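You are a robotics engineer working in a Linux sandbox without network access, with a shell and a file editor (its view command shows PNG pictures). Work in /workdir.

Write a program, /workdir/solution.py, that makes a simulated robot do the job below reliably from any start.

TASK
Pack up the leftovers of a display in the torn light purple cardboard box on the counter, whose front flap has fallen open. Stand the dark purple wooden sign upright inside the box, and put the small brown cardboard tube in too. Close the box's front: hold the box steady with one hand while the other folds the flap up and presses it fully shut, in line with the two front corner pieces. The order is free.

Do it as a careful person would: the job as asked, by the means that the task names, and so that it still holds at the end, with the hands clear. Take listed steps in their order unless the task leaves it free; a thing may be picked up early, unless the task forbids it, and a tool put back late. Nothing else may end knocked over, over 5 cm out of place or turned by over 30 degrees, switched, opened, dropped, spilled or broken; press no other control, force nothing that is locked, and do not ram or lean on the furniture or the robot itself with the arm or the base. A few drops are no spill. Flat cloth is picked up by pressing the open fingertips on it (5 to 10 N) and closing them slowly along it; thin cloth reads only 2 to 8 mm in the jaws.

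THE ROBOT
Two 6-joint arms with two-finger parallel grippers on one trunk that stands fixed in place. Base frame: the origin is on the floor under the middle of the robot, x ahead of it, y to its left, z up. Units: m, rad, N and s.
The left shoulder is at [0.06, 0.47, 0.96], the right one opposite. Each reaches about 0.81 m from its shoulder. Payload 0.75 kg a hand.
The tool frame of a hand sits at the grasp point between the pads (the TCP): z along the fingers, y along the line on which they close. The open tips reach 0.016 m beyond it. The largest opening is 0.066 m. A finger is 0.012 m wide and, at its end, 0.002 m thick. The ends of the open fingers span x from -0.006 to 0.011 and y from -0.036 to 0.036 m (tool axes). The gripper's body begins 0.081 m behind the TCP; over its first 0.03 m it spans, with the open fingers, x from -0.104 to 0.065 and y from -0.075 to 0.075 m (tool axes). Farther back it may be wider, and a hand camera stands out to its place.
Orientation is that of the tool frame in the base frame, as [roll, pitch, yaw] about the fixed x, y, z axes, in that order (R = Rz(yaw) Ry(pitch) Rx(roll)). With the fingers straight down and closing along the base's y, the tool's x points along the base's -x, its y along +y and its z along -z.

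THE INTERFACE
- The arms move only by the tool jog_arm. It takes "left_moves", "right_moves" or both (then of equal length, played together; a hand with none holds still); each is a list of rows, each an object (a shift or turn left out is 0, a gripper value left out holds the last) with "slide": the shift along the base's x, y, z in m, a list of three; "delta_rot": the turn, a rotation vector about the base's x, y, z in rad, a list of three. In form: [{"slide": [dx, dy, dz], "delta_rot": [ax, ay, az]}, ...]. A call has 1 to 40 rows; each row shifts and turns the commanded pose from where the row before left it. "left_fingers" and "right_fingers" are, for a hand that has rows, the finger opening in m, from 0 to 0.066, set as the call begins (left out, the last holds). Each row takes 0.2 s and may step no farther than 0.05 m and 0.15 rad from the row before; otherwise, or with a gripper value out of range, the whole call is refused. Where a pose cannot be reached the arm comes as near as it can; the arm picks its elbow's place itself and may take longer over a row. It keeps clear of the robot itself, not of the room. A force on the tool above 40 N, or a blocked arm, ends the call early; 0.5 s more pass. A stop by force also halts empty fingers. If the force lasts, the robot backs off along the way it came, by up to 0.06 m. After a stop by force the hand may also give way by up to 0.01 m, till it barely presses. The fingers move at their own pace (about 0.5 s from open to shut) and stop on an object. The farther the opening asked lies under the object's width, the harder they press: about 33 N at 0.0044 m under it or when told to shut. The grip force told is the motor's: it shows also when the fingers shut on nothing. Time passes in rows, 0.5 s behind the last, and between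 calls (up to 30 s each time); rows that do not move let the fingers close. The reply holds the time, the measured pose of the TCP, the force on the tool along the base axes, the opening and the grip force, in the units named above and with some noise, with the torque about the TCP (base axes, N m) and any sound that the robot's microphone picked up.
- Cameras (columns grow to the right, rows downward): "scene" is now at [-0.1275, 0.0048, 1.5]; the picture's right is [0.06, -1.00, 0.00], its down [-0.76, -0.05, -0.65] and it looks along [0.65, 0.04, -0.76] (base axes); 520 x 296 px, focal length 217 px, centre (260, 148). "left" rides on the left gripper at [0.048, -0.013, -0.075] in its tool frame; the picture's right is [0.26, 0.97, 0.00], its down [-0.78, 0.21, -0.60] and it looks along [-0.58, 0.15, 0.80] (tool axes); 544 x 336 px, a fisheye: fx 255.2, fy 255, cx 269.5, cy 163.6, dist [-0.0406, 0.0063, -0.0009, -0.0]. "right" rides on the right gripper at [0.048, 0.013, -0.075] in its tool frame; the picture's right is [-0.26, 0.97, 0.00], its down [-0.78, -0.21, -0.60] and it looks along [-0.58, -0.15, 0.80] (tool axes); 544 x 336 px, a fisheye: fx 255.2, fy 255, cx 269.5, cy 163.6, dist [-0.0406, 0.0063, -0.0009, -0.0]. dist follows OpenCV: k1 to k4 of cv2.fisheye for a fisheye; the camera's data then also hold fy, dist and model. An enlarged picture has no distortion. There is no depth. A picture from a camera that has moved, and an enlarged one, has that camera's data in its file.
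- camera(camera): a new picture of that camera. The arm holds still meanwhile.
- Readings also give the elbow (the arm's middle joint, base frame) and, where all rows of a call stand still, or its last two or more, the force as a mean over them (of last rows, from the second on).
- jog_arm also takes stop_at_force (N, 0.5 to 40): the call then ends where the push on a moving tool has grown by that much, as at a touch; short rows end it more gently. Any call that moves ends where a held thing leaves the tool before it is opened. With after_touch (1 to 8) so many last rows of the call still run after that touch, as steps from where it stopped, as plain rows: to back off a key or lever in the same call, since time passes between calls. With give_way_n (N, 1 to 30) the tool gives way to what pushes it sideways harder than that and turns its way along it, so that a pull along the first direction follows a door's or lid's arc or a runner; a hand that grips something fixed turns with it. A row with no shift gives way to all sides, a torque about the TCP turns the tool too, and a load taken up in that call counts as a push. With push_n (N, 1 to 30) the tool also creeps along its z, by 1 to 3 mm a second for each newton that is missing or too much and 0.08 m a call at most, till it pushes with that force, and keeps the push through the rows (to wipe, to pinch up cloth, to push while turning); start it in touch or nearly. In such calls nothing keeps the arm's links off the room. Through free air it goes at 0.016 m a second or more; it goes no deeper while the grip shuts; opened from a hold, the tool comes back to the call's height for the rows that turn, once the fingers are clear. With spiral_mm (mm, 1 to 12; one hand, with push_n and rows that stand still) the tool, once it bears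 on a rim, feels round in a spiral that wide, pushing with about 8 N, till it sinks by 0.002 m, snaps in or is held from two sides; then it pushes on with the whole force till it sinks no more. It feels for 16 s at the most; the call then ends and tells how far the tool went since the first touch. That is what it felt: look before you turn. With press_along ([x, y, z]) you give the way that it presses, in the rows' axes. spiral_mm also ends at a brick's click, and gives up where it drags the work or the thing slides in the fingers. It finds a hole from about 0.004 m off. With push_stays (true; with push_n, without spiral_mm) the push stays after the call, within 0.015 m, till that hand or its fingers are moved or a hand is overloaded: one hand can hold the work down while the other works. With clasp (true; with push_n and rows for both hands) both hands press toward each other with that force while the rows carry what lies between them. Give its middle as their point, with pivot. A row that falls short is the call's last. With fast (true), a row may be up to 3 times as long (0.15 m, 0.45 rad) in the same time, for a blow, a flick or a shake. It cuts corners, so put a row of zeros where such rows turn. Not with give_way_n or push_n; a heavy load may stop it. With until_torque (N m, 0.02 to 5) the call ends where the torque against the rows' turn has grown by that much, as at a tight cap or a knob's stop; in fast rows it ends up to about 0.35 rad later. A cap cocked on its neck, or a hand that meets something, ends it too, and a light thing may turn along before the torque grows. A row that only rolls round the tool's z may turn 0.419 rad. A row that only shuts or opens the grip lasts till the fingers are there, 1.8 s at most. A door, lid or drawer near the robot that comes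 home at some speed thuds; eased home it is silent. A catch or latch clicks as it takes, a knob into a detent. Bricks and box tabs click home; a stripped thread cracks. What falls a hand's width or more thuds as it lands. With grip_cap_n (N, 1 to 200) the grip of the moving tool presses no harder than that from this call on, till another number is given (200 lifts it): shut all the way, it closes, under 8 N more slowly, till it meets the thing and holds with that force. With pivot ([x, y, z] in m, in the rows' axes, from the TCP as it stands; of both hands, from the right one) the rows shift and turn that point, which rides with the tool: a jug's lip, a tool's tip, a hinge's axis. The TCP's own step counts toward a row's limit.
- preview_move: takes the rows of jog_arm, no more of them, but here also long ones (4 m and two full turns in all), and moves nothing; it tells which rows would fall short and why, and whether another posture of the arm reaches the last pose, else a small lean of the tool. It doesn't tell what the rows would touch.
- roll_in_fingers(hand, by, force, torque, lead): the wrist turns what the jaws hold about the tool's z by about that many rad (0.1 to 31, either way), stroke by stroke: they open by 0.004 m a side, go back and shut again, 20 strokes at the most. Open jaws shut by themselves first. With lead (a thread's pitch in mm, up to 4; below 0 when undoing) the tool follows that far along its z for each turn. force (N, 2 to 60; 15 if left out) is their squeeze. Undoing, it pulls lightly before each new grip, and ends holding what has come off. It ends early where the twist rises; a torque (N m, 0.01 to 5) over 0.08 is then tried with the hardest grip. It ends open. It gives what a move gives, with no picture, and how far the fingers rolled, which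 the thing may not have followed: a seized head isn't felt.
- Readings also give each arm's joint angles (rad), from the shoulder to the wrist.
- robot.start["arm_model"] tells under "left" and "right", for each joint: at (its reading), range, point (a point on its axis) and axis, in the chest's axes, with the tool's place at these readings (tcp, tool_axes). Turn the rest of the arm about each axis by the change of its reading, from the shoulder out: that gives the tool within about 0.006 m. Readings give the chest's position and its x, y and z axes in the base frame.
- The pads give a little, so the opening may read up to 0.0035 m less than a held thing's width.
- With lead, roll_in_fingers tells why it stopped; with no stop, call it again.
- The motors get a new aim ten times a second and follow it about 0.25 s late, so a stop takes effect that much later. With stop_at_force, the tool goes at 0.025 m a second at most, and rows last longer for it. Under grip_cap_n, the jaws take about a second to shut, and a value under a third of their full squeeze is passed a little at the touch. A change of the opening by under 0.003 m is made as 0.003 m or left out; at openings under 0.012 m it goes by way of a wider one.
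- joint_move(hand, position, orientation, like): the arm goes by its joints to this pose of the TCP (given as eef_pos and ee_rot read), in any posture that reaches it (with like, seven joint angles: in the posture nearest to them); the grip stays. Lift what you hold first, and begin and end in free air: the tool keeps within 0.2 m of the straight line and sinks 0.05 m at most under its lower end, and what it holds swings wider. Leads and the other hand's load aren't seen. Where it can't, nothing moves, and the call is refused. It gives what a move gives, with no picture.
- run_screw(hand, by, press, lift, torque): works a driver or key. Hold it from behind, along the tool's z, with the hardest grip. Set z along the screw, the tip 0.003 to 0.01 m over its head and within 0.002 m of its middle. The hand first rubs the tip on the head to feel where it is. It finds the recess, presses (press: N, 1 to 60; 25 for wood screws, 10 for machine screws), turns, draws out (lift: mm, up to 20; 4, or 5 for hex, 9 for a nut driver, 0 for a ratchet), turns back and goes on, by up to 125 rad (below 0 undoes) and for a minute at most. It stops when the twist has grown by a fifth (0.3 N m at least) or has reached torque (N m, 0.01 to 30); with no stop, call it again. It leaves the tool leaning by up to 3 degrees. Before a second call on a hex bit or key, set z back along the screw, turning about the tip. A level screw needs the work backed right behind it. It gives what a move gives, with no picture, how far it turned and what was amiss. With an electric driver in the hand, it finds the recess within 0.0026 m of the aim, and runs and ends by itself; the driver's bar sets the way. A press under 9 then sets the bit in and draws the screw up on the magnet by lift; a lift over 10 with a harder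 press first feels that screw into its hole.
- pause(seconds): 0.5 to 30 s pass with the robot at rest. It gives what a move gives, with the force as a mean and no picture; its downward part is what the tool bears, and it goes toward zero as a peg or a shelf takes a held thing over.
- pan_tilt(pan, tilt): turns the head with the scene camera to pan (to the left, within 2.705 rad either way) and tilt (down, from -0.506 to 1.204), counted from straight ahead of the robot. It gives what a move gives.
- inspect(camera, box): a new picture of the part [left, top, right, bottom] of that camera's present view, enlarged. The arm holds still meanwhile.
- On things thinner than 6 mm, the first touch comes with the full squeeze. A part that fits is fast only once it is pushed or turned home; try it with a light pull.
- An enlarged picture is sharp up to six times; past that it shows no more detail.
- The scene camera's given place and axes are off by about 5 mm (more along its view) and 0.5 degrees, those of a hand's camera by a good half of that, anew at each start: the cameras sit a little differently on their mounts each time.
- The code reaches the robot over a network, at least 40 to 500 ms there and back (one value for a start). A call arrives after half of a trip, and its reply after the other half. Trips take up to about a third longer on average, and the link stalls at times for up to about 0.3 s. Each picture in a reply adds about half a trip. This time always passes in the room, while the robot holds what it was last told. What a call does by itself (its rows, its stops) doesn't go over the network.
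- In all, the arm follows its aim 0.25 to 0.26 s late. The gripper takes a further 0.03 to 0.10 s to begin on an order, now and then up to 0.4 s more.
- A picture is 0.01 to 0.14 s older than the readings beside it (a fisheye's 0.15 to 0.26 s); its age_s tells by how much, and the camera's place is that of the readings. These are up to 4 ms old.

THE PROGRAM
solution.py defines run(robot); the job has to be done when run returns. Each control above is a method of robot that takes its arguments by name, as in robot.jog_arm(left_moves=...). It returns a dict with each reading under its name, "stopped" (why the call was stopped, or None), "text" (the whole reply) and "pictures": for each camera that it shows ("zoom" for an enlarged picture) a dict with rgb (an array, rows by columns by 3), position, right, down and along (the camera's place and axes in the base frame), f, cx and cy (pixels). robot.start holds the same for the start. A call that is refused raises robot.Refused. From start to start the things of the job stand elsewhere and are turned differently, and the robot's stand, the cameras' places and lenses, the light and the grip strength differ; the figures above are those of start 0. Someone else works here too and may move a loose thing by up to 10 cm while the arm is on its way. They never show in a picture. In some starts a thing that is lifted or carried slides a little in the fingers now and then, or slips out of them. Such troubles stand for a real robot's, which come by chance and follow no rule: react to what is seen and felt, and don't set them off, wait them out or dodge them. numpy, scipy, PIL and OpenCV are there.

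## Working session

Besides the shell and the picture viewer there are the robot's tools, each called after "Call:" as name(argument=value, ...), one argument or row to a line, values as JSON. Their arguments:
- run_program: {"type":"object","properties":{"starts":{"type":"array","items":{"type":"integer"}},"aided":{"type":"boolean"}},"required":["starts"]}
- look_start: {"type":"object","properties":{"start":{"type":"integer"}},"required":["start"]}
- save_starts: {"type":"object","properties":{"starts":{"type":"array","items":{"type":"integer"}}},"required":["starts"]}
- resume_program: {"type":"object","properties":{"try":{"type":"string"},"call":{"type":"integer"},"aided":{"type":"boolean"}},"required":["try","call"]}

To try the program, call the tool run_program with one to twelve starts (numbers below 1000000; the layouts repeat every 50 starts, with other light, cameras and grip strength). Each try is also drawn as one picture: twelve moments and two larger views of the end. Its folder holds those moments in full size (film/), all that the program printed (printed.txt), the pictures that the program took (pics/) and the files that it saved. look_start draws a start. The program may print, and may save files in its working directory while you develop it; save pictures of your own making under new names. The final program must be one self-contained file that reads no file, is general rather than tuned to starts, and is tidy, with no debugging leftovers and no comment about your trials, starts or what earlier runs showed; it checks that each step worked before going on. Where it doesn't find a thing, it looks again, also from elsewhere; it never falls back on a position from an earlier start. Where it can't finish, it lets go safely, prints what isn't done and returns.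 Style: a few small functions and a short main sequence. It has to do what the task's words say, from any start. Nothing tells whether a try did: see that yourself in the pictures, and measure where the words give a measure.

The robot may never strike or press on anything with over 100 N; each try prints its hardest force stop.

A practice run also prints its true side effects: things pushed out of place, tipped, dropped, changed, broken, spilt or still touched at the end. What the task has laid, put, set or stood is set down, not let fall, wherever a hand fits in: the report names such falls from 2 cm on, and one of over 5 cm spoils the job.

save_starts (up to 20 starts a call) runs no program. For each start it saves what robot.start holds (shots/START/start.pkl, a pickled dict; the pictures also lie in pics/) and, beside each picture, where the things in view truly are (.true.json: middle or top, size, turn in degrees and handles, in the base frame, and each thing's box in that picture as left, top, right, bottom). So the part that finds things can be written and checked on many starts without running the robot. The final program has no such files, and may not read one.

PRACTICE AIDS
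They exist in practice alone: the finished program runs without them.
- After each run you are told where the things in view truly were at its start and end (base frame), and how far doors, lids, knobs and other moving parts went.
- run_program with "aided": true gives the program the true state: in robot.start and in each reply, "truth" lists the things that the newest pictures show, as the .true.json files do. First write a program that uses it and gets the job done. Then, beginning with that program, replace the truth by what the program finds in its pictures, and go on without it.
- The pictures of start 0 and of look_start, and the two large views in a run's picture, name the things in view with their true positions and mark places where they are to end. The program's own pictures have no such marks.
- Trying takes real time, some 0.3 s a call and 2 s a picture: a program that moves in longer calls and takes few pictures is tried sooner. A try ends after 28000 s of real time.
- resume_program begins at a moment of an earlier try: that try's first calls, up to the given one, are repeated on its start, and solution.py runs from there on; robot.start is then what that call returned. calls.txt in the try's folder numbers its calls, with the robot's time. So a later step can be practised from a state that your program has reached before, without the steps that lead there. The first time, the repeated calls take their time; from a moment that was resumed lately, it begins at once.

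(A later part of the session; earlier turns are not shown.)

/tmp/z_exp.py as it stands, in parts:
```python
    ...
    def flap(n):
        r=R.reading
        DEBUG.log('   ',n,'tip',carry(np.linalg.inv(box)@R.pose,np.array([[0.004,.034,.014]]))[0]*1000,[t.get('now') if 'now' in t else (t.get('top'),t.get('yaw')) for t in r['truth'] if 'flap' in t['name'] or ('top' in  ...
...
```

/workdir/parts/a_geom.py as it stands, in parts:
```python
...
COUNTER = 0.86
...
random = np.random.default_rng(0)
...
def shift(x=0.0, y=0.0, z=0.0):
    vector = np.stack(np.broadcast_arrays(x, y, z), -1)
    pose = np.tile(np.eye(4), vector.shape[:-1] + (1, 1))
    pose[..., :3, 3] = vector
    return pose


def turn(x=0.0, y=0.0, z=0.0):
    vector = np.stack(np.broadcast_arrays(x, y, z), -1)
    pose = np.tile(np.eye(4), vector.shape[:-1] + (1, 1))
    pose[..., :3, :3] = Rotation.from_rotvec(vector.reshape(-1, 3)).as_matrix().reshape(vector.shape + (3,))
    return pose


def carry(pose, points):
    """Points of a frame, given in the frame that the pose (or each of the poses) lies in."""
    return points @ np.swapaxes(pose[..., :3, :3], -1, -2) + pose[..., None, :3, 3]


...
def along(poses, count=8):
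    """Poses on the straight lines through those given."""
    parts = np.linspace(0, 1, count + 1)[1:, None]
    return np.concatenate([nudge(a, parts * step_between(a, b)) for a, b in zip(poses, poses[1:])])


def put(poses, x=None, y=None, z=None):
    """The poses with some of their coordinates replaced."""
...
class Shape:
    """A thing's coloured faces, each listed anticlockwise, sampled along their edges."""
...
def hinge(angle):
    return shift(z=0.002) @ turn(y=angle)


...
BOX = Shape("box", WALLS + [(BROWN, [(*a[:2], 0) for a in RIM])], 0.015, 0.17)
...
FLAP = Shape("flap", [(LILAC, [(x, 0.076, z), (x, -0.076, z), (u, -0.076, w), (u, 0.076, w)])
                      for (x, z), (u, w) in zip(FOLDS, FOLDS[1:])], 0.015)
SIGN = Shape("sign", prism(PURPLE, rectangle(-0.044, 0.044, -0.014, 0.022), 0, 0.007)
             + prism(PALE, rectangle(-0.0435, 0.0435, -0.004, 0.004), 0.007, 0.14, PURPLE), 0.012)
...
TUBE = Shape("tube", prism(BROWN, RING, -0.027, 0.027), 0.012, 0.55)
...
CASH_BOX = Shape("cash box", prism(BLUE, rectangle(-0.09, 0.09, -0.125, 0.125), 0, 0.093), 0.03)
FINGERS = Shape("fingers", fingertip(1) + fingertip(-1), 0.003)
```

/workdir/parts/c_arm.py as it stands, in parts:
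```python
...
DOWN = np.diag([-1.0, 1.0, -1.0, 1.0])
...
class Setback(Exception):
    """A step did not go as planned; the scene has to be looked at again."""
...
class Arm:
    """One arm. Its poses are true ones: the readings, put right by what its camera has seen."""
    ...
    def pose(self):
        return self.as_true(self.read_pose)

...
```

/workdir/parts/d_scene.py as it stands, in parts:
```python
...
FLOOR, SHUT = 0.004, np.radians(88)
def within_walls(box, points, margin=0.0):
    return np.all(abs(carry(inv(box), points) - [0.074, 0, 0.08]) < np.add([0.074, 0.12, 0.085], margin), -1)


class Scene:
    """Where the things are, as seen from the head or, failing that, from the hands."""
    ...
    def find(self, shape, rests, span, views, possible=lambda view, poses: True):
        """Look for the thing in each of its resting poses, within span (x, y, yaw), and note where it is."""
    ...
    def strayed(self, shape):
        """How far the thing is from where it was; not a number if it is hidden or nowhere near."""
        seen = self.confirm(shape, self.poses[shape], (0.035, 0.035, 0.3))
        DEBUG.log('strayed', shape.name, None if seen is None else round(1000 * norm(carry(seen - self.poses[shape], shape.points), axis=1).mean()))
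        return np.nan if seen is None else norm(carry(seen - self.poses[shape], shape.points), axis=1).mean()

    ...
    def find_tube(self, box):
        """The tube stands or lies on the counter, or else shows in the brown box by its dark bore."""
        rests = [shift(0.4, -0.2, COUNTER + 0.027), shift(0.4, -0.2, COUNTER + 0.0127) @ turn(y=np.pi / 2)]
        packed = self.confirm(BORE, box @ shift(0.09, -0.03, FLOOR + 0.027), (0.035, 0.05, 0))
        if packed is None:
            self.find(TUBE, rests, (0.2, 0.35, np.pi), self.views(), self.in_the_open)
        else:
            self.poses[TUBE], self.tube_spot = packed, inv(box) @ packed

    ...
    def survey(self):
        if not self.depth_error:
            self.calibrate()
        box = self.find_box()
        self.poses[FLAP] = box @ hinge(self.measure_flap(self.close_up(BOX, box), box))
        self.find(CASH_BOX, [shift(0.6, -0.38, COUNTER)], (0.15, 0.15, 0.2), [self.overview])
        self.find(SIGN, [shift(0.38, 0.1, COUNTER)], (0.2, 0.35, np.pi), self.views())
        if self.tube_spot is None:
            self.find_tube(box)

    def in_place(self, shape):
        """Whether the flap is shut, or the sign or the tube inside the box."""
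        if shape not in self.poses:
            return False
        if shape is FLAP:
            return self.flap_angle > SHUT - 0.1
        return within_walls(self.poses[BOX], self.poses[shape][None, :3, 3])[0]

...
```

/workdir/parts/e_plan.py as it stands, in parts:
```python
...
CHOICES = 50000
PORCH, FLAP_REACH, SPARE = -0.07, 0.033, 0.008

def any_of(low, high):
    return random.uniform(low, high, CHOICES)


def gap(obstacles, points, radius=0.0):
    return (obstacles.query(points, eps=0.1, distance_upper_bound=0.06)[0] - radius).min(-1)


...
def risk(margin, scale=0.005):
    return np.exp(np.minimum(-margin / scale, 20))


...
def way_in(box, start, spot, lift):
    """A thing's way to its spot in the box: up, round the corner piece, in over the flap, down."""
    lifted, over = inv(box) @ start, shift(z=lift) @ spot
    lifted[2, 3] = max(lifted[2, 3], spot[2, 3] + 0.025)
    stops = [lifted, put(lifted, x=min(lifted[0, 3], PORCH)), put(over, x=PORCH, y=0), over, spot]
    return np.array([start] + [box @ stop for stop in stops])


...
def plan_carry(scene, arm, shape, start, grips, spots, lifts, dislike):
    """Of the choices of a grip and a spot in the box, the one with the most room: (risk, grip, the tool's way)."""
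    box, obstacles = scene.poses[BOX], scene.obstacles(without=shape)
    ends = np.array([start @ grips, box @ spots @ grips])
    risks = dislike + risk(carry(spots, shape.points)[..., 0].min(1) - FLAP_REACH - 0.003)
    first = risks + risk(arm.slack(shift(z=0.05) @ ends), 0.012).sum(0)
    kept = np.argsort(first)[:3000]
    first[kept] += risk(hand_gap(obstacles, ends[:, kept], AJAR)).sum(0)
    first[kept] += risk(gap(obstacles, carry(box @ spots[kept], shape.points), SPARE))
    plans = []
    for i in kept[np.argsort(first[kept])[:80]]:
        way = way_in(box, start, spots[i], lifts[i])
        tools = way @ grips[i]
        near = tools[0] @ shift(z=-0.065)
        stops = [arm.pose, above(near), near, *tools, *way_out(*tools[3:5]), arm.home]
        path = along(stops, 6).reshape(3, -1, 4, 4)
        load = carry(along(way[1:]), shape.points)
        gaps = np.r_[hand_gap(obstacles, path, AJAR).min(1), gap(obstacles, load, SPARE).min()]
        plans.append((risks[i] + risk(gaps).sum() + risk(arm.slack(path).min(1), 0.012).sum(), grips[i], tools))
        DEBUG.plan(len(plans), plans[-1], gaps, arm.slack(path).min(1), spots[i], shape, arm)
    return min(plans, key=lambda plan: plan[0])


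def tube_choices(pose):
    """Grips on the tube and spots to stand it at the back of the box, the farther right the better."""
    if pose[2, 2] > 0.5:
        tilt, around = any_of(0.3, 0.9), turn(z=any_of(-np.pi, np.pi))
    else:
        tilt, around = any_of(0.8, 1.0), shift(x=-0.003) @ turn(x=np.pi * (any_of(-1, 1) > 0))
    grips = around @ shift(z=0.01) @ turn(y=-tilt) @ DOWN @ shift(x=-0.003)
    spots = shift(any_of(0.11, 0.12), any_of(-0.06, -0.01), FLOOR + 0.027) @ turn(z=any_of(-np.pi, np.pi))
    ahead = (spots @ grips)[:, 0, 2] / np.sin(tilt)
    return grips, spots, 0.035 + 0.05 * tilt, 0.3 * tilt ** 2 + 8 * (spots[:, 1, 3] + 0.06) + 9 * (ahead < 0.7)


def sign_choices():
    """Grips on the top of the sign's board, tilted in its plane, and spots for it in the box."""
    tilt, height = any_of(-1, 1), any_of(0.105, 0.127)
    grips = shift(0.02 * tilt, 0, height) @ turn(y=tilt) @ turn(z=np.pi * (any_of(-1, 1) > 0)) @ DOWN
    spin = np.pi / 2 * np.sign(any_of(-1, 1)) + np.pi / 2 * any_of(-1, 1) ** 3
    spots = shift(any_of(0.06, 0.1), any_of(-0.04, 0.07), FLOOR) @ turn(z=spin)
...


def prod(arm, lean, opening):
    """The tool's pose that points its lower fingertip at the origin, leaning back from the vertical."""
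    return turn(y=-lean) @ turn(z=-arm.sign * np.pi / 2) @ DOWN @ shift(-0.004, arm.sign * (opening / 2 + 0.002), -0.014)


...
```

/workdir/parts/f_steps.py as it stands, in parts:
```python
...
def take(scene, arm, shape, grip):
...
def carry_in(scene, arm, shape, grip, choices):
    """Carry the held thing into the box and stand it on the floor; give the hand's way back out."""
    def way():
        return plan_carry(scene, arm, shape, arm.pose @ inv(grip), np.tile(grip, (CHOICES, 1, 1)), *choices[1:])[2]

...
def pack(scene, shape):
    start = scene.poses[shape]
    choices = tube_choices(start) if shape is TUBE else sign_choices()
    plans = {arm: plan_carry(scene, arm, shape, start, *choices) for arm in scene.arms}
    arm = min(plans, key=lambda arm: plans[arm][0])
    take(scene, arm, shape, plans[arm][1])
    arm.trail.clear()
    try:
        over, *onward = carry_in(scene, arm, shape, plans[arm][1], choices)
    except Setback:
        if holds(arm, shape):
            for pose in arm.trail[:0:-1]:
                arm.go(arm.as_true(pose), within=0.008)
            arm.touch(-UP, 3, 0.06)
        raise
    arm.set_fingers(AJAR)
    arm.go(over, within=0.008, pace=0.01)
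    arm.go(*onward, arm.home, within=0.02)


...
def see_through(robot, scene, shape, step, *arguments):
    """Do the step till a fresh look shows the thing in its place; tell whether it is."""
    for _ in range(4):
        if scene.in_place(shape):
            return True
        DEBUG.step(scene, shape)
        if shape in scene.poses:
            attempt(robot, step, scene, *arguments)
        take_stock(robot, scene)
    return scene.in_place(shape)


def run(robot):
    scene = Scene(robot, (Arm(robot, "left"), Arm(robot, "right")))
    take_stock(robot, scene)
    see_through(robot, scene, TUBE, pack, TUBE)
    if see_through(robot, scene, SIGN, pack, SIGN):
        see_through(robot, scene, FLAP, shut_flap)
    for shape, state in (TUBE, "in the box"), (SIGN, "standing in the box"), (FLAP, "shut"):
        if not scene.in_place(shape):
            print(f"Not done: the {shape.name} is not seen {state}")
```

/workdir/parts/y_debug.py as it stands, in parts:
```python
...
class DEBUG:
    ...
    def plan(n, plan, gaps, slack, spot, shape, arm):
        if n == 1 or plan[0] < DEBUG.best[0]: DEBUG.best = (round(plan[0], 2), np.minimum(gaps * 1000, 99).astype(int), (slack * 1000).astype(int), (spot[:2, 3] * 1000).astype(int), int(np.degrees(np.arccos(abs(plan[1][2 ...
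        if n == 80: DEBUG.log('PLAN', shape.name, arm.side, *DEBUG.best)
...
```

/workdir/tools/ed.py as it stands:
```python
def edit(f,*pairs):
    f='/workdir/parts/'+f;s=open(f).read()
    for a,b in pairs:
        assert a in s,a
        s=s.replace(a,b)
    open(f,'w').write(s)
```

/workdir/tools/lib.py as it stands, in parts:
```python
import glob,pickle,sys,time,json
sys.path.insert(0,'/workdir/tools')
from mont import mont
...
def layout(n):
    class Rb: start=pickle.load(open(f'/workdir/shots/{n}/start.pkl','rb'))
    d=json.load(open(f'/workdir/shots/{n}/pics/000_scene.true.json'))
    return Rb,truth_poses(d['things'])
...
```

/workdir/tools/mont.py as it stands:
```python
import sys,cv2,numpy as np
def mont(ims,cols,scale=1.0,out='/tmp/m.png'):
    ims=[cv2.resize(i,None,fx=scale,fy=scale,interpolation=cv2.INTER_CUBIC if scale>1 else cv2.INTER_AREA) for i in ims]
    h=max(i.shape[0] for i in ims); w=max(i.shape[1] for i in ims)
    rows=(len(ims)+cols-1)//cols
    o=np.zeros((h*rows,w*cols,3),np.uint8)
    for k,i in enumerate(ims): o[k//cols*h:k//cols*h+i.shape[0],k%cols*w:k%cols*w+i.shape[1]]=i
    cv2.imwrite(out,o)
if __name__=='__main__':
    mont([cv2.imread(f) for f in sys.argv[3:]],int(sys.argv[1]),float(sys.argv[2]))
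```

```bash
cd /workdir && python3 - <<'E'
import sys; sys.path.insert(0,'/workdir/tools')
from ed import edit
edit('d_scene.py',('(0.035, 0.035, 0.3)','(0.05, 0.05, 0.4)'))
s=open('/workdir/parts/e_plan.py').read()
i=s.index('def tube_choices');j=s.index('def sign_choices')
s=s[:i]+'''def tube_choices(pose):
    """Grips on the tube and spots to stand it at the back of the box, the farther right the better."""
    if pose[2, 2] > 0.5:
        tilt, around = any_of(0.3, 0.9), turn(z=any_of(-np.pi, np.pi))
    else:
        tilt, around = any_of(0.8, 1.0), shift(x=-0.003) @ turn(x=either(0, np.pi))
    height, across = any_of(0.002, 0.012), any_of(-0.06, -0.01)
    grips = around @ shift(z=height) @ turn(y=-tilt) @ DOWN @ shift(x=-0.003)
    spots = shift(any_of(0.11, 0.12), across, FLOOR + 0.027) @ turn(z=any_of(-np.pi, np.pi))
    sideways = (spots @ grips)[:, 0, 2] < 0.7 * np.sin(tilt)
    dislike = 0.3 * tilt ** 2 + 8 * (across + 0.06) + 20 * (height - 0.002) + 99 * sideways
    return grips, spots, 0.035 + 0.05 * tilt, dislike


def aside_choices():
    """Grips from above on a tube that lies awkwardly, and open spots to lay it where it can be taken by its end."""
    grips = shift(x=-0.003) @ turn(x=either(0, np.pi)) @ turn(y=-any_of(1.0, 2.1)) @ DOWN @ shift(x=-0.003)
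    spin = either(0, np.pi) + any_of(SPIN0, SPIN1)
    spots = shift(any_of(-0.06, -0.03), any_of(-0.3, -0.26), 0.0127) @ turn(z=spin) @ turn(y=np.pi / 2)
    return grips, spots, any_of(0.03, 0.08), np.full(CHOICES, 2.0)


'''+s[j:]
s=s.replace('SPIN0','0.').replace('SPIN1','0.')
open('/workdir/parts/e_plan.py','w').write(s)
edit('e_plan.py',
('def gap(obstacles','''def either(one, other):
    return random.choice([one, other], CHOICES)


def gap(obstacles'''),
('''    risks = dislike + risk(carry(spots, shape.points)[..., 0].min(1) - FLAP_REACH - 0.003)
    first = risks +''','''    first = dislike +'''),
('plans.append((risks[i] +','plans.append((dislike[i] +'),
('turn(z=np.pi * (any_of(-1, 1) > 0))','turn(z=either(0, np.pi))'),
('np.pi / 2 * np.sign(any_of(-1, 1)) + np.pi / 2 * any_of(-1, 1) ** 3','np.pi / 2 * (either(-1, 1) + any_of(-1, 1) ** 3)'),
('''    return grips, spots, any_of(0.05, 0.06), 0.1 * tilt ** 2 + 0.5 * np.cos(spin) ** 4 + 20 * (height - 0.105)''',
'''    behind_flap = carry(spots, SIGN.points[SIGN.points[:, 2] == 0])[..., 0].min(1) - FLAP_REACH
    dislike = 0.1 * tilt ** 2 + 0.5 * np.cos(spin) ** 4 + 20 * (height - 0.105) + risk(behind_flap)
    return grips, spots, any_of(0.05, 0.06), dislike'''),
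('-0.07, 0.033, 0.008','-0.07, 0.036, 0.008'))
E
cat > tools/lying.py <<'E'
exec(open('/workdir/tools/lib.py').read())
from multiprocessing import Pool
def setup(n):
    Rb,t=layout(n)
    Rb.pan_tilt=lambda **k:0
    arms=Arm(Rb,'left'),Arm(Rb,'right')
    for a in arms:
        a.reading=dict(a.reading); a.reading[a.side+'_eef_pos']=a.home[:3,3]; a.reading[a.side+'_ee_rot']=Rotation.from_matrix(a.home[:3,:3]).as_euler('xyz')
    sc=Scene(Rb,arms); box=t['box']
    sc.poses={BOX:box,FLAP:box@hinge(0),SIGN:t['sign']}
    if 'cash' in t: sc.poses[CASH_BOX]=t['cash']
    return sc,arms,box
def one(a):
    n,x,y,yaw,aside=a
    sc,arms,box=setup(n); st=box@shift(x,y,.0127)@turn(z=yaw)@turn(y=np.pi/2)
    return min(plan_carry(sc,arm,TUBE,st,*(aside_choices() if aside else tube_choices(st)))[0] for arm in (arms if y>-.2 and not aside else arms[1:]))
if __name__=='__main__':
    P=Pool(2)
    for c in eval(sys.argv[1]):
        print(c,*['%.1f'%min(r,99) for r in P.map(one,[(*c[:3],yaw,c[3]) for yaw in np.radians(np.arange(0,180,22.5))])],flush=True)
E
time python3 tools/lying.py "[(n,-.045,-.28,0) for n in (33,31,28,16)]"; rm -f cwd.txt
```

```text
(33, -0.045, -0.28, 0) 11.0 17.1 4.8 99.0 1.0 0.9 0.9 1.8
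(31, -0.045, -0.28, 0) 9.0 36.9 13.5 99.0 1.3 1.1 1.1 1.1
(28, -0.045, -0.28, 0) 1.5 1.5 3.6 99.0 0.9 0.9 2.4 99.0
(16, -0.045, -0.28, 0) 13.3 16.7 10.6 99.0 1.1 1.0 1.0 1.1
real	0m22.550s
user	0m37.964s
sys	0m0.775s
```

```bash
cd /workdir && python3 - <<'E'
import sys; sys.path.insert(0,'/workdir/tools')
from ed import edit
edit('e_plan.py',('any_of(0., 0.)','any_of(1.8, 2.2)'))
E
time python3 tools/lying.py "[(n,x,y,k) for n in (33,) for x,y in ((-.093,-.063),(-.06,-.12),(-.09,0),(.05,-.22)) for k in (0,1)]+[(31,-.09,0,1),(28,-.09,0,1),(28,-.05,-.25,1)]"; rm -f cwd.txt
```

```text
(33, -0.093, -0.063, 0) 95.0 40.1 4.6 4.1 2.0 3.4 1.0 1.0
(33, -0.093, -0.063, 1) 3.9 3.0 3.1 3.1 3.4 3.0 3.0 3.9
(33, -0.06, -0.12, 0) 99.0 99.0 99.0 27.9 2.5 1.2 1.0 1.0
(33, -0.06, -0.12, 1) 38.1 69.2 24.1 2.9 25.3 6.8 3.9 4.0
(33, -0.09, 0, 0) 9.3 20.5 99.0 6.8 99.0 18.0 1.6 1.0
(33, -0.09, 0, 1) 3.0 2.8 2.9 3.7 4.0 6.5 99.0 3.3
(33, 0.05, -0.22, 0) 99.0 99.0 99.0 99.0 99.0 99.0 27.8 4.2
(33, 0.05, -0.22, 1) 2.8 3.1 2.8 2.8 4.1 3.0 3.3 2.8
(31, -0.09, 0, 1) 6.0 2.9 3.3 3.9 3.8 5.4 6.4 5.0
(28, -0.09, 0, 1) 8.7 12.8 2.9 42.0 3.8 5.6 4.3 5.5
(28, -0.05, -0.25, 1) 16.7 18.8 19.4 18.6 99.0 11.2 10.9 21.3
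real	1m5.077s
user	1m53.544s
sys	0m2.079s
```

```bash
cd /workdir && python3 - <<'E'
import sys; sys.path.insert(0,'/workdir/tools')
from ed import edit
edit('a_geom.py',('''CASH_BOX = Shape(''','''SIGN_RESTS = [np.eye(4), shift(z=0.044) @ turn(y=np.pi / 2), shift(z=0.044) @ turn(y=-np.pi / 2),
              shift(z=0.0145) @ turn(x=1.646), shift(z=0.0227) @ turn(x=-1.706)]
TUBE_RESTS = [shift(z=0.027), shift(z=0.0127) @ turn(y=np.pi / 2)]
CASH_BOX = Shape('''))
edit('d_scene.py',
('''        rests = [shift(0.4, -0.2, COUNTER + 0.027), shift(0.4, -0.2, COUNTER + 0.0127) @ turn(y=np.pi / 2)]
''',''),
('self.find(TUBE, rests,','self.find(TUBE, shift(0.4, -0.2, COUNTER) @ TUBE_RESTS,'),
('[shift(0.38, 0.1, COUNTER)], (0.2, 0.35, np.pi)','shift(0.38, 0.05, COUNTER) @ SIGN_RESTS, (0.2, 0.45, np.pi)'),
('''        return within_walls(self.poses[BOX], self.poses[shape][None, :3, 3])[0]''','''        pose = self.poses[shape]
        return pose[2, 2] > 0.9 and within_walls(self.poses[BOX], pose[None, :3, 3])[0]'''),
('or the sign or the tube inside the box','or the sign or the tube stands inside the box'))
edit('e_plan.py',
('''    """A thing's way to its spot in the box: up, round the corner piece, in over the flap, down."""''','''    """A thing's way to its spot: up, round the corner piece and, for a spot in the box, in over the flap."""'''),
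('''    stops = [lifted, put(lifted, x=min(lifted[0, 3], PORCH)), put(over, x=PORCH, y=0), over, spot]
''','''    porch = put(over, x=PORCH, y=0 if spot[0, 3] > 0 else None)
    stops = [lifted, put(lifted, x=min(lifted[0, 3], PORCH)), porch, over, spot]
'''),
('''    lifted[2, 3] = max(lifted[2, 3], spot[2, 3] + 0.025)
''','''    upending = 1 - lifted[2, :3] @ spot[2, :3]
    lifted[2, 3] = max(lifted[2, 3], spot[2, 3] + 0.025 + 0.07 * upending)
'''),
('''def aside_choices():''','''def fallen_tube_choices():'''),
('''    grips = shift(x=-0.003) @ turn(x=either(0, np.pi)) @ turn(y=-any_of''','''    grips = shift(x=-0.005) @ turn(x=either(0, np.pi)) @ turn(y=-any_of'''),
('''any_of(-0.3, -0.26), 0.0127) @ turn(z=spin) @ turn(y=np.pi / 2)''','''any_of(-0.3, -0.26)) @ turn(z=spin) @ TUBE_RESTS[1]'''),
('''def prod(''','''def fallen_sign_choices(pose):
    """Grips on the foot of a sign that lies flat, and open spots to set it on its side edge or else to lay it."""
    up, tilt, side = np.sign(pose[2, 1]), any_of(-1, 1), either(-1, 1)
    grips = turn(x=-up * np.pi / 2) @ shift(0.025 * tilt, -up * 0.0035, 0.02) @ pinch(tilt)
    rests = np.take(SIGN_RESTS, np.select([tilt < -0.6, tilt > 0.6], [1, 2], 3 if up > 0 else 4), 0)
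    spots = shift(any_of(-0.05, 0), side * any_of(0.26, 0.34)) @ turn(z=any_of(-np.pi, np.pi)) @ rests
    return grips, spots, any_of(0.04, 0.06), 3 * (abs(tilt) <= 0.6) + 99 * (side * spots[:, 1, 2] < 0.9)


def choices_for(shape, pose):
    """The sets of grips, spots, lifts and dislikes that suit the way the thing stands or lies."""
    if shape is SIGN:
        return [sign_choices() if abs(pose[2, 1]) < 0.5 else fallen_sign_choices(pose)]
    return [tube_choices(pose)] + ([] if pose[2, 2] > 0.5 else [fallen_tube_choices()])


def prod('''),
('''def sign_choices():''','''def pinch(tilt):
    """A hand that leans in the plane of what it pinches, either way round."""
    return turn(y=tilt) @ turn(z=either(0, np.pi)) @ DOWN


def sign_choices():'''),
('''0, height) @ turn(y=tilt) @ turn(z=either(0, np.pi)) @ DOWN''','''0, height) @ pinch(tilt)'''),
('''        load = carry(along(way[1:]), shape.points)
''','''        load = carry(along(tools[1:]) @ inv(grips[i]), shape.points)
'''),
('''        way = way_in(box, start, spots[i], lifts[i])
        tools = way @ grips[i]
''','''        tools = way_in(box, start, spots[i], lifts[i]) @ grips[i]
'''))
s=open('/workdir/parts/f_steps.py').read()
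i=s.index("    choices = tube_choices(start)");j=s.index("    except Setback:\n        if holds")
s=s[:i]+'''    plans = [(*plan_carry(scene, arm, shape, start, *choices), arm, choices)
             for choices in choices_for(shape, start) for arm in scene.arms]
    least_risk, grip, _, arm, choices = min(plans, key=lambda plan: plan[0])
    if least_risk > 15:
        raise Setback(f"there is no safe way to move the {shape.name}")
    take(scene, arm, shape, grip)
    arm.trail.clear()
    try:
        over, *onward = carry_in(scene, arm, shape, grip, choices)
'''+s[j:]
open('/workdir/parts/f_steps.py','w').write(s)
edit('f_steps.py',
('''    for _ in range(4):
        if scene.in_place''','''    for _ in range(6):
        if scene.in_place'''),
('''    see_through(robot, scene, TUBE, pack, TUBE)
    if see_through(robot, scene, SIGN, pack, SIGN):
''','''    tube_left_out = not see_through(robot, scene, TUBE, pack, TUBE) and TUBE in scene.poses
    if see_through(robot, scene, SIGN, pack, SIGN) and not tube_left_out:
'''))
s=open('/workdir/tools/lying.py').read()
s=s[:s.index('def one')]+'''def one(a):
    n,x,y,rest,yaw=a
    sc,arms,box=setup(n)
    shape,R=(TUBE,TUBE_RESTS[1]) if rest=='t' else (SIGN,SIGN_RESTS[rest])
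    if shape is SIGN: sc.poses[TUBE]=box@shift(.113,-.05,.031)
    st=box@shift(x,y)@turn(z=yaw-np.arctan2(R[1,2],R[0,2]))@R
    return min(plan_carry(sc,arm,shape,st,*c)[0] for c in choices_for(shape,st) for arm in arms if arm.sign*y>-.15)
if __name__=='__main__':
    P=Pool(2)
    for c in eval(sys.argv[1]):
        print(c,*['%.1f'%r if r<30 else '-' for r in P.map(one,[(*c,yaw) for yaw in np.radians(np.arange(0,180 if c[3]=='t' else 360,30))])],flush=True)
'''
open('/workdir/tools/lying.py','w').write(s)
E
time python3 tools/lying.py "[(n,-.025,y,1) for n in (33,31,28,16) for y in (.3,-.3)]+[(28,-.05,-.25,'t'),(33,-.06,-.12,'t'),(28,-.09,0,'t')]"; rm -f cwd.txt
```

```text
(33, -0.025, 0.3, 1) - 4.4 2.7 1.3 12.0 11.4 0.7 0.7 1.4 - - -
(33, -0.025, -0.3, 1) - - - 15.6 0.4 0.4 - - 1.8 0.3 1.4 7.9
(31, -0.025, 0.3, 1) - 10.9 3.1 0.8 2.3 16.6 1.4 0.6 1.0 28.4 - -
(31, -0.025, -0.3, 1) - - - 12.5 0.5 0.5 1.6 6.8 0.6 0.4 0.9 -
(28, -0.025, 0.3, 1) - 10.3 3.4 2.4 3.9 4.3 3.5 4.1 29.1 - - -
(28, -0.025, -0.3, 1) - 15.7 26.2 15.6 0.3 6.0 - - 0.9 0.4 1.7 7.2
(16, -0.025, 0.3, 1) - 18.9 2.8 1.5 3.2 4.3 1.2 1.1 1.3 - - -
(16, -0.025, -0.3, 1) - - - 12.4 0.3 0.3 7.0 8.9 0.6 0.4 1.5 -
(28, -0.05, -0.25, 't') 1.8 2.5 2.6 1.5 0.9 2.4
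(33, -0.06, -0.12, 't') 29.9 21.4 2.6 2.6 1.2 1.0
(28, -0.09, 0, 't') 2.0 2.6 4.2 3.4 1.6 0.9
real	1m55.891s
user	3m25.894s
sys	0m2.517s
```

```bash
cd /workdir && cat build.sh final.sh && wc -l parts/*.py && cat parts/a_geom.py parts/b_see.py
```

```text
#!/bin/sh
cd /workdir && cat parts/[a-y]_*.py > solution.py && python3 -m py_compile solution.py
#!/bin/sh
cd /workdir && cat parts/[a-f]_*.py | grep -v 'DEBUG\.' > solution.py && python3 -c "import solution" && wc -l solution.py
  146 parts/a_geom.py
  126 parts/b_see.py
  137 parts/c_arm.py
  142 parts/d_scene.py
  151 parts/e_plan.py
  215 parts/f_steps.py
   66 parts/y_debug.py
  983 total
"""Pack the sign and the tube into the torn box, then shut its front flap.

Things are found by matching their outlines to colour edges in the pictures. The head
camera places them on the counter; before a hand touches anything, its own camera
measures how far the hand truly is from its readings. Poses are 4 x 4 matrices.
"""
from contextlib import suppress

import cv2
import numpy as np
from numpy.linalg import inv, norm
from scipy.spatial import cKDTree
from scipy.spatial.transform import Rotation

COUNTER = 0.86
LILAC, PALE, PURPLE, BROWN, BLUE, BLACK, SHADE = range(7)
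random = np.random.default_rng(0)


# ---------------------------------------------------------------- geometry

def shift(x=0.0, y=0.0, z=0.0):
    vector = np.stack(np.broadcast_arrays(x, y, z), -1)
    pose = np.tile(np.eye(4), vector.shape[:-1] + (1, 1))
    pose[..., :3, 3] = vector
    return pose


def turn(x=0.0, y=0.0, z=0.0):
    vector = np.stack(np.broadcast_arrays(x, y, z), -1)
    pose = np.tile(np.eye(4), vector.shape[:-1] + (1, 1))
    pose[..., :3, :3] = Rotation.from_rotvec(vector.reshape(-1, 3)).as_matrix().reshape(vector.shape + (3,))
    return pose


def carry(pose, points):
    """Points of a frame, given in the frame that the pose (or each of the poses) lies in."""
    return points @ np.swapaxes(pose[..., :3, :3], -1, -2) + pose[..., None, :3, 3]


def nudge(pose, step):
    """The pose shifted by step[:3] and turned on the spot by step[3:], both in base axes."""
    step = np.asarray(step, float)
    moved = turn(*step.T[3:]) @ pose
    moved[..., :3, 3] = pose[..., :3, 3] + step[..., :3]
    return moved


def step_between(start, end):
    spin = Rotation.from_matrix(end[:3, :3] @ start[:3, :3].T).as_rotvec()
    return np.r_[end[:3, 3] - start[:3, 3], spin]


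def along(poses, count=8):
    """Poses on the straight lines through those given."""
    parts = np.linspace(0, 1, count + 1)[1:, None]
    return np.concatenate([nudge(a, parts * step_between(a, b)) for a, b in zip(poses, poses[1:])])


def put(poses, x=None, y=None, z=None):
    """The poses with some of their coordinates replaced."""
    poses = poses.copy()
    for axis, value in enumerate((x, y, z)):
        if value is not None:
            poses[..., axis, 3] = value
    return poses


# ---------------------------------------------------------------- what things look like

class Shape:
    """A thing's coloured faces, each listed anticlockwise, sampled along their edges."""

    def __init__(self, name, faces, spacing, least_share=0.3):
        self.name, self.faces, self.least_share = name, faces, least_share
        edges = {}
        for colour, corners in faces:
            normal = np.cross(np.subtract(corners[1], corners[0]), np.subtract(corners[2], corners[1]))
            for a, b in zip(corners, corners[1:] + corners[:1]):
                edges[colour, a, b] = normal, edges.pop((colour, b, a), [np.zeros(3)])[0]
        samples = []
        for (colour, a, b), normals in edges.items():
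            count = int(np.ceil(norm(np.subtract(b, a)) / spacing))
            piece = np.subtract(b, a) / count
            samples += [([a + (i + 0.5) * piece, piece, *normals], colour) for i in range(count)]
        vectors, self.colours = map(np.float32, zip(*samples))
        self.points, self.pieces, *self.normals = np.swapaxes(vectors, 0, 1)

    def surface(self):
        grids = [np.linspace(np.linspace(a, b, 50), np.linspace(d, c, 50), 50) for _, (a, b, c, d, *_) in self.faces]
        points = np.reshape(grids, (-1, 3))
        return points[np.unique(np.round(points / 0.004), axis=0, return_index=True)[1]]


def prism(colour, outline, bottom, top, front=None):
    sides = [[(*a, bottom), (*b, bottom), (*b, top), (*a, top)]
             for a, b in zip(outline, outline[1:] + outline[:1])]
    ends = [[(*a, top) for a in outline], [(*a, bottom) for a in outline[::-1]]]
    return [(colour if front is None else front, sides[0])] + [(colour, f) for f in sides[1:] + ends]


def rectangle(x0, x1, y0, y1):
    return [(x0, y0), (x1, y0), (x1, y1), (x0, y1)]


def wall(a, b):
    """Both faces of a wall of the box, from its two top corners."""
    outside = [(*a[:2], 0), (*b[:2], 0), b, a]
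    return [(LILAC, outside), (BROWN, outside[::-1])]


def fingertip(side):
    """The outer part of an open finger, in the tool's frame."""
    root = [(x, y, -0.025) for x, y in rectangle(-0.012, 0.017, *sorted([side * 0.0357, side * 0.053]))]
    tip = [(x, y, 0.013) for x, y in rectangle(0.0, 0.009, *sorted([side * 0.033, side * 0.036]))]
    return [(BLACK, [root[i - 1], root[i], tip[i], tip[i - 1]]) for i in range(4)] + [(BLACK, tip)]


def hinge(angle):
    return shift(z=0.002) @ turn(y=angle)


def box_with_flap(angle):
    flap = [(colour, list(map(tuple, carry(hinge(angle), np.array(face))))) for colour, face in FLAP.faces]
    return Shape("box", BOX.faces + flap, 0.015)


# The box's frame lies on the counter in the middle of the flap's hinge; x points into the box.
RIM = [(0.002, -0.079, 0.143), (0.002, -0.122, 0.144), (0.147, -0.122, 0.166),
       (0.148, 0.127, 0.167), (0.0, 0.120, 0.142), (-0.001, 0.081, 0.145)]
WALLS = [face for a, b in zip(RIM, RIM[1:]) for face in wall(a, b)]
BOX = Shape("box", WALLS + [(BROWN, [(*a[:2], 0) for a in RIM])], 0.015, 0.17)
FOLDS = [(0.0, -0.002), (-0.061, -0.001), (-0.061, 0.004), (-0.008, 0.03)]
FLAP = Shape("flap", [(LILAC, [(x, 0.076, z), (x, -0.076, z), (u, -0.076, w), (u, 0.076, w)])
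                      for (x, z), (u, w) in zip(FOLDS, FOLDS[1:])], 0.015)
SIGN = Shape("sign", prism(PURPLE, rectangle(-0.044, 0.044, -0.014, 0.022), 0, 0.007)
             + prism(PALE, rectangle(-0.0435, 0.0435, -0.004, 0.004), 0.007, 0.14, PURPLE), 0.012)
RING = [(0.0127 * np.cos(a), 0.0127 * np.sin(a)) for a in np.arange(16) * np.pi / 8]
TUBE = Shape("tube", prism(BROWN, RING, -0.027, 0.027), 0.012, 0.55)
BORE = Shape("tube", [(SHADE, [(0.85 * x, 0.85 * y, 0.027) for x, y in RING])], 0.012, 0.55)
SIGN_RESTS = [np.eye(4), shift(z=0.044) @ turn(y=np.pi / 2), shift(z=0.044) @ turn(y=-np.pi / 2),
              shift(z=0.0145) @ turn(x=1.646), shift(z=0.0227) @ turn(x=-1.706)]
TUBE_RESTS = [shift(z=0.027), shift(z=0.0127) @ turn(y=np.pi / 2)]
CASH_BOX = Shape("cash box", prism(BLUE, rectangle(-0.09, 0.09, -0.125, 0.125), 0, 0.093), 0.03)
FINGERS = Shape("fingers", fingertip(1) + fingertip(-1), 0.003)


# ---------------------------------------------------------------- seeing

def ramp(value, low, high):
    return np.clip((value - low) / (high - low), 0, 1)


def colour_masks(rgb, white):
    """How much each pixel has of each colour, judged against the counter's white."""
    smooth = cv2.GaussianBlur(rgb.astype(np.float32), (0, 0), 0.8)
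    red, green, blue = np.moveaxis(np.log(smooth / white + 0.04), -1, 0)
    violet, warm = red + blue - 2 * green, red - blue
    cool = ramp(blue - green, -0.02, 0.03) * ramp(red - green, -0.10, -0.05)
    lilac = cool * ramp(green, -1.15, -0.9) * ramp(violet, 0.10, 0.20)
    pale = cool * ramp(green, -1.0, -0.8) * ramp(violet, 0.03, 0.08) * ramp(violet, 0.22, 0.17)
    purple = ramp(blue - green, 0.08, 0.16) * ramp(red - green, -0.02, 0.06) * ramp(green, -0.6, -0.85)
    brown = ramp(warm, 0.16, 0.34) * ramp(violet, 0.25, 0.12) * ramp(red - green, 0.07, 0.13)
    navy = ramp(warm, -0.15, -0.40) * ramp(blue - green, 0.1, 0.2) * ramp(red - green, -0.03, -0.1)
    black = ramp(green, -0.55, -0.95) * (1 - np.maximum.reduce([lilac, purple, brown, navy]))
    masks = np.float32([lilac, pale, purple, brown, navy, black])
    return np.float32([cv2.morphologyEx(mask, cv2.MORPH_OPEN, np.ones((3, 3))) for mask in masks] + [-2 * red])


class View:
    """One undistorted picture, against which poses of a shape can be scored."""

    def __init__(self, picture, white=None):
        self.rgb, self.focal = picture["rgb"], picture["f"]
        self.centre = np.array([picture["cx"], picture["cy"]]) - 0.5
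        self.pose = shift(*picture["position"])
        self.pose[:3, :3] = np.transpose([picture["right"], picture["down"], picture["along"]])
        self.white = self.counter_colour() if white is None else white
        self.masks = colour_masks(self.rgb, self.white)
        hidden = cv2.erode(self.masks[BLACK], np.ones((3, 3)))
        self.clear = np.float32(cv2.dilate(hidden, np.ones((7, 7))) < 0.9)
        self.slopes = {}

    def pixels(self, points):
        local = carry(inv(self.pose), points)
        return local[:, :2] / np.maximum(local[:, 2:], 1e-3) * self.focal + self.centre

    def counter_colour(self):
        spots = np.mgrid[0.28:0.48:0.01, -0.45:0.55:0.01, COUNTER:COUNTER + 1].reshape(3, -1).T
        column, row = self.pixels(spots).astype(int).T
        inside = (column >= 0) & (column < self.rgb.shape[1]) & (row >= 0) & (row < self.rgb.shape[0])
        colours = cv2.blur(self.rgb.astype(np.float32), (5, 5))[row[inside], column[inside]]
        colours = colours[colours[:, 1] > 0.8 * np.percentile(colours[:, 1], 90)]
        return np.median(colours / colours[:, 1:2], 0) * np.median(colours[:, 1])

    def hide(self, points):
        """Leave out the part of the picture that a thing with these points covers."""
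        hull = cv2.convexHull(np.int32(np.clip(self.pixels(points), -9999, 9999)))
        cv2.fillConvexPoly(self.clear, hull, 0)
        cv2.polylines(self.clear, [hull], True, 0, 30)

    def slope(self, blur):
        """The masks' gradients, stacked in one image; a full edge has strength 1."""
        if blur not in self.slopes:
            layers = []
            for colour, mask in enumerate(self.masks):
                clear = np.ones_like(mask) if colour == BLACK else self.clear
                seen, weight = (cv2.GaussianBlur(image, (0, 0), blur) for image in (mask * clear, clear))
                down, right = np.gradient(2.5 * np.hypot(blur, 1.0) * seen / (weight + 1e-3))
                layers.append(np.dstack([right * clear, down * clear, clear]))
            self.slopes[blur] = np.float32(np.vstack(layers))
        return self.slopes[blur]

    def match(self, shape, poses, blur):
        """For each pose: the length of outline that lies on its colours' edges, that in clear view, and all of it."""
        local = np.float32(inv(self.pose) @ poses)
        axes = local[:, :3, :3]
        points = axes @ shape.points.T + local[:, :3, 3:]
        left, right = (np.float32(np.sum((axes @ normal.T) * points, 1) < 0) for normal in shape.normals)
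        depth = np.maximum(points[:, 2], 1e-3)
        x, y = points[:, 0] / depth, points[:, 1] / depth
        column, row = x * self.focal + float(self.centre[0]), y * self.focal + float(self.centre[1])
        height, width = self.clear.shape
        weight = (left - right) * ((column > 1) & (column < width - 2) & (row > 1) & (row < height - 2))
        dx, dy, dz = np.moveaxis(axes @ shape.pieces.T, 1, 0) * weight
        across, down = dx - x * dz, dy - y * dz
        edge = cv2.remap(self.slope(blur), column, row + shape.colours * height, cv2.INTER_LINEAR)
        found, length = edge[..., 0] * down - edge[..., 1] * across, np.hypot(across, down)
        return found.sum(1), (length * edge[..., 2]).sum(1), length.sum(1)

    def share(self, shape, pose):
        """The share of the shape's outline that the picture bears out."""
        found, in_view, whole = np.ravel(self.match(shape, pose[None], 1.5))
        return float(found / (max(in_view, whole / 2) + 0.02))


def evolve(score, steps, spread, blurs):
    """The best of the steps, bred on through ever sharper pictures."""
    for blur in blurs:
        for _ in range(5):
            marks = np.concatenate([score(steps[i:i + 500], blur) for i in range(0, len(steps), 500)])
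            best = steps[np.argsort(-marks)[:40]]
            a, b, c = best[random.integers(len(best), size=(3, 460))]
            mixed = (b - c) * random.uniform(0, 1, (460, 1)) ** 2
            jitter = random.normal(size=a.shape) * spread * blur * random.uniform(0, 1, (460, 1))
            steps = np.vstack([best, a + mixed + jitter])
    return best[0]


def search(view, shape, rest, span, possible=lambda poses: True):
    """The shape's best pose within span (x, y, yaw) of the resting pose given."""
    span = np.array([span[0], span[1], 0, 0, 0, span[2]])
    pixel = norm(view.pose[:3, 3] - rest[:3, 3]) / view.focal
    spread = np.sign(span) * pixel * [1, 1, 1, 0, 0, 15]

    def score(steps, blur):
        poses = nudge(rest, steps)
        return view.match(shape, poses, blur)[0] * possible(poses) * np.all(abs(steps) <= 1.3 * span, 1)

    return nudge(rest, evolve(score, random.uniform(-1, 1, (int(1.5e5 * span[1]), 6)) * span, spread, (4, 2, 1)))


def correction(view, shape, pose, doubt):
    """The small move that brings the shape onto its picture, given the doubt about each of its six parts."""
    def moves(steps):
        return nudge(np.eye(4), steps * doubt)

    def score(steps, blur):
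        found, in_view, _ = view.match(shape, moves(steps) @ pose, blur)
        return found - 0.15 * in_view - 0.004 * np.sum(steps * steps, 1)

    return moves(evolve(score, random.normal(0, 1.2, (6000, 6)), 0.03, (8, 4, 4, 2, 2, 1)))
```

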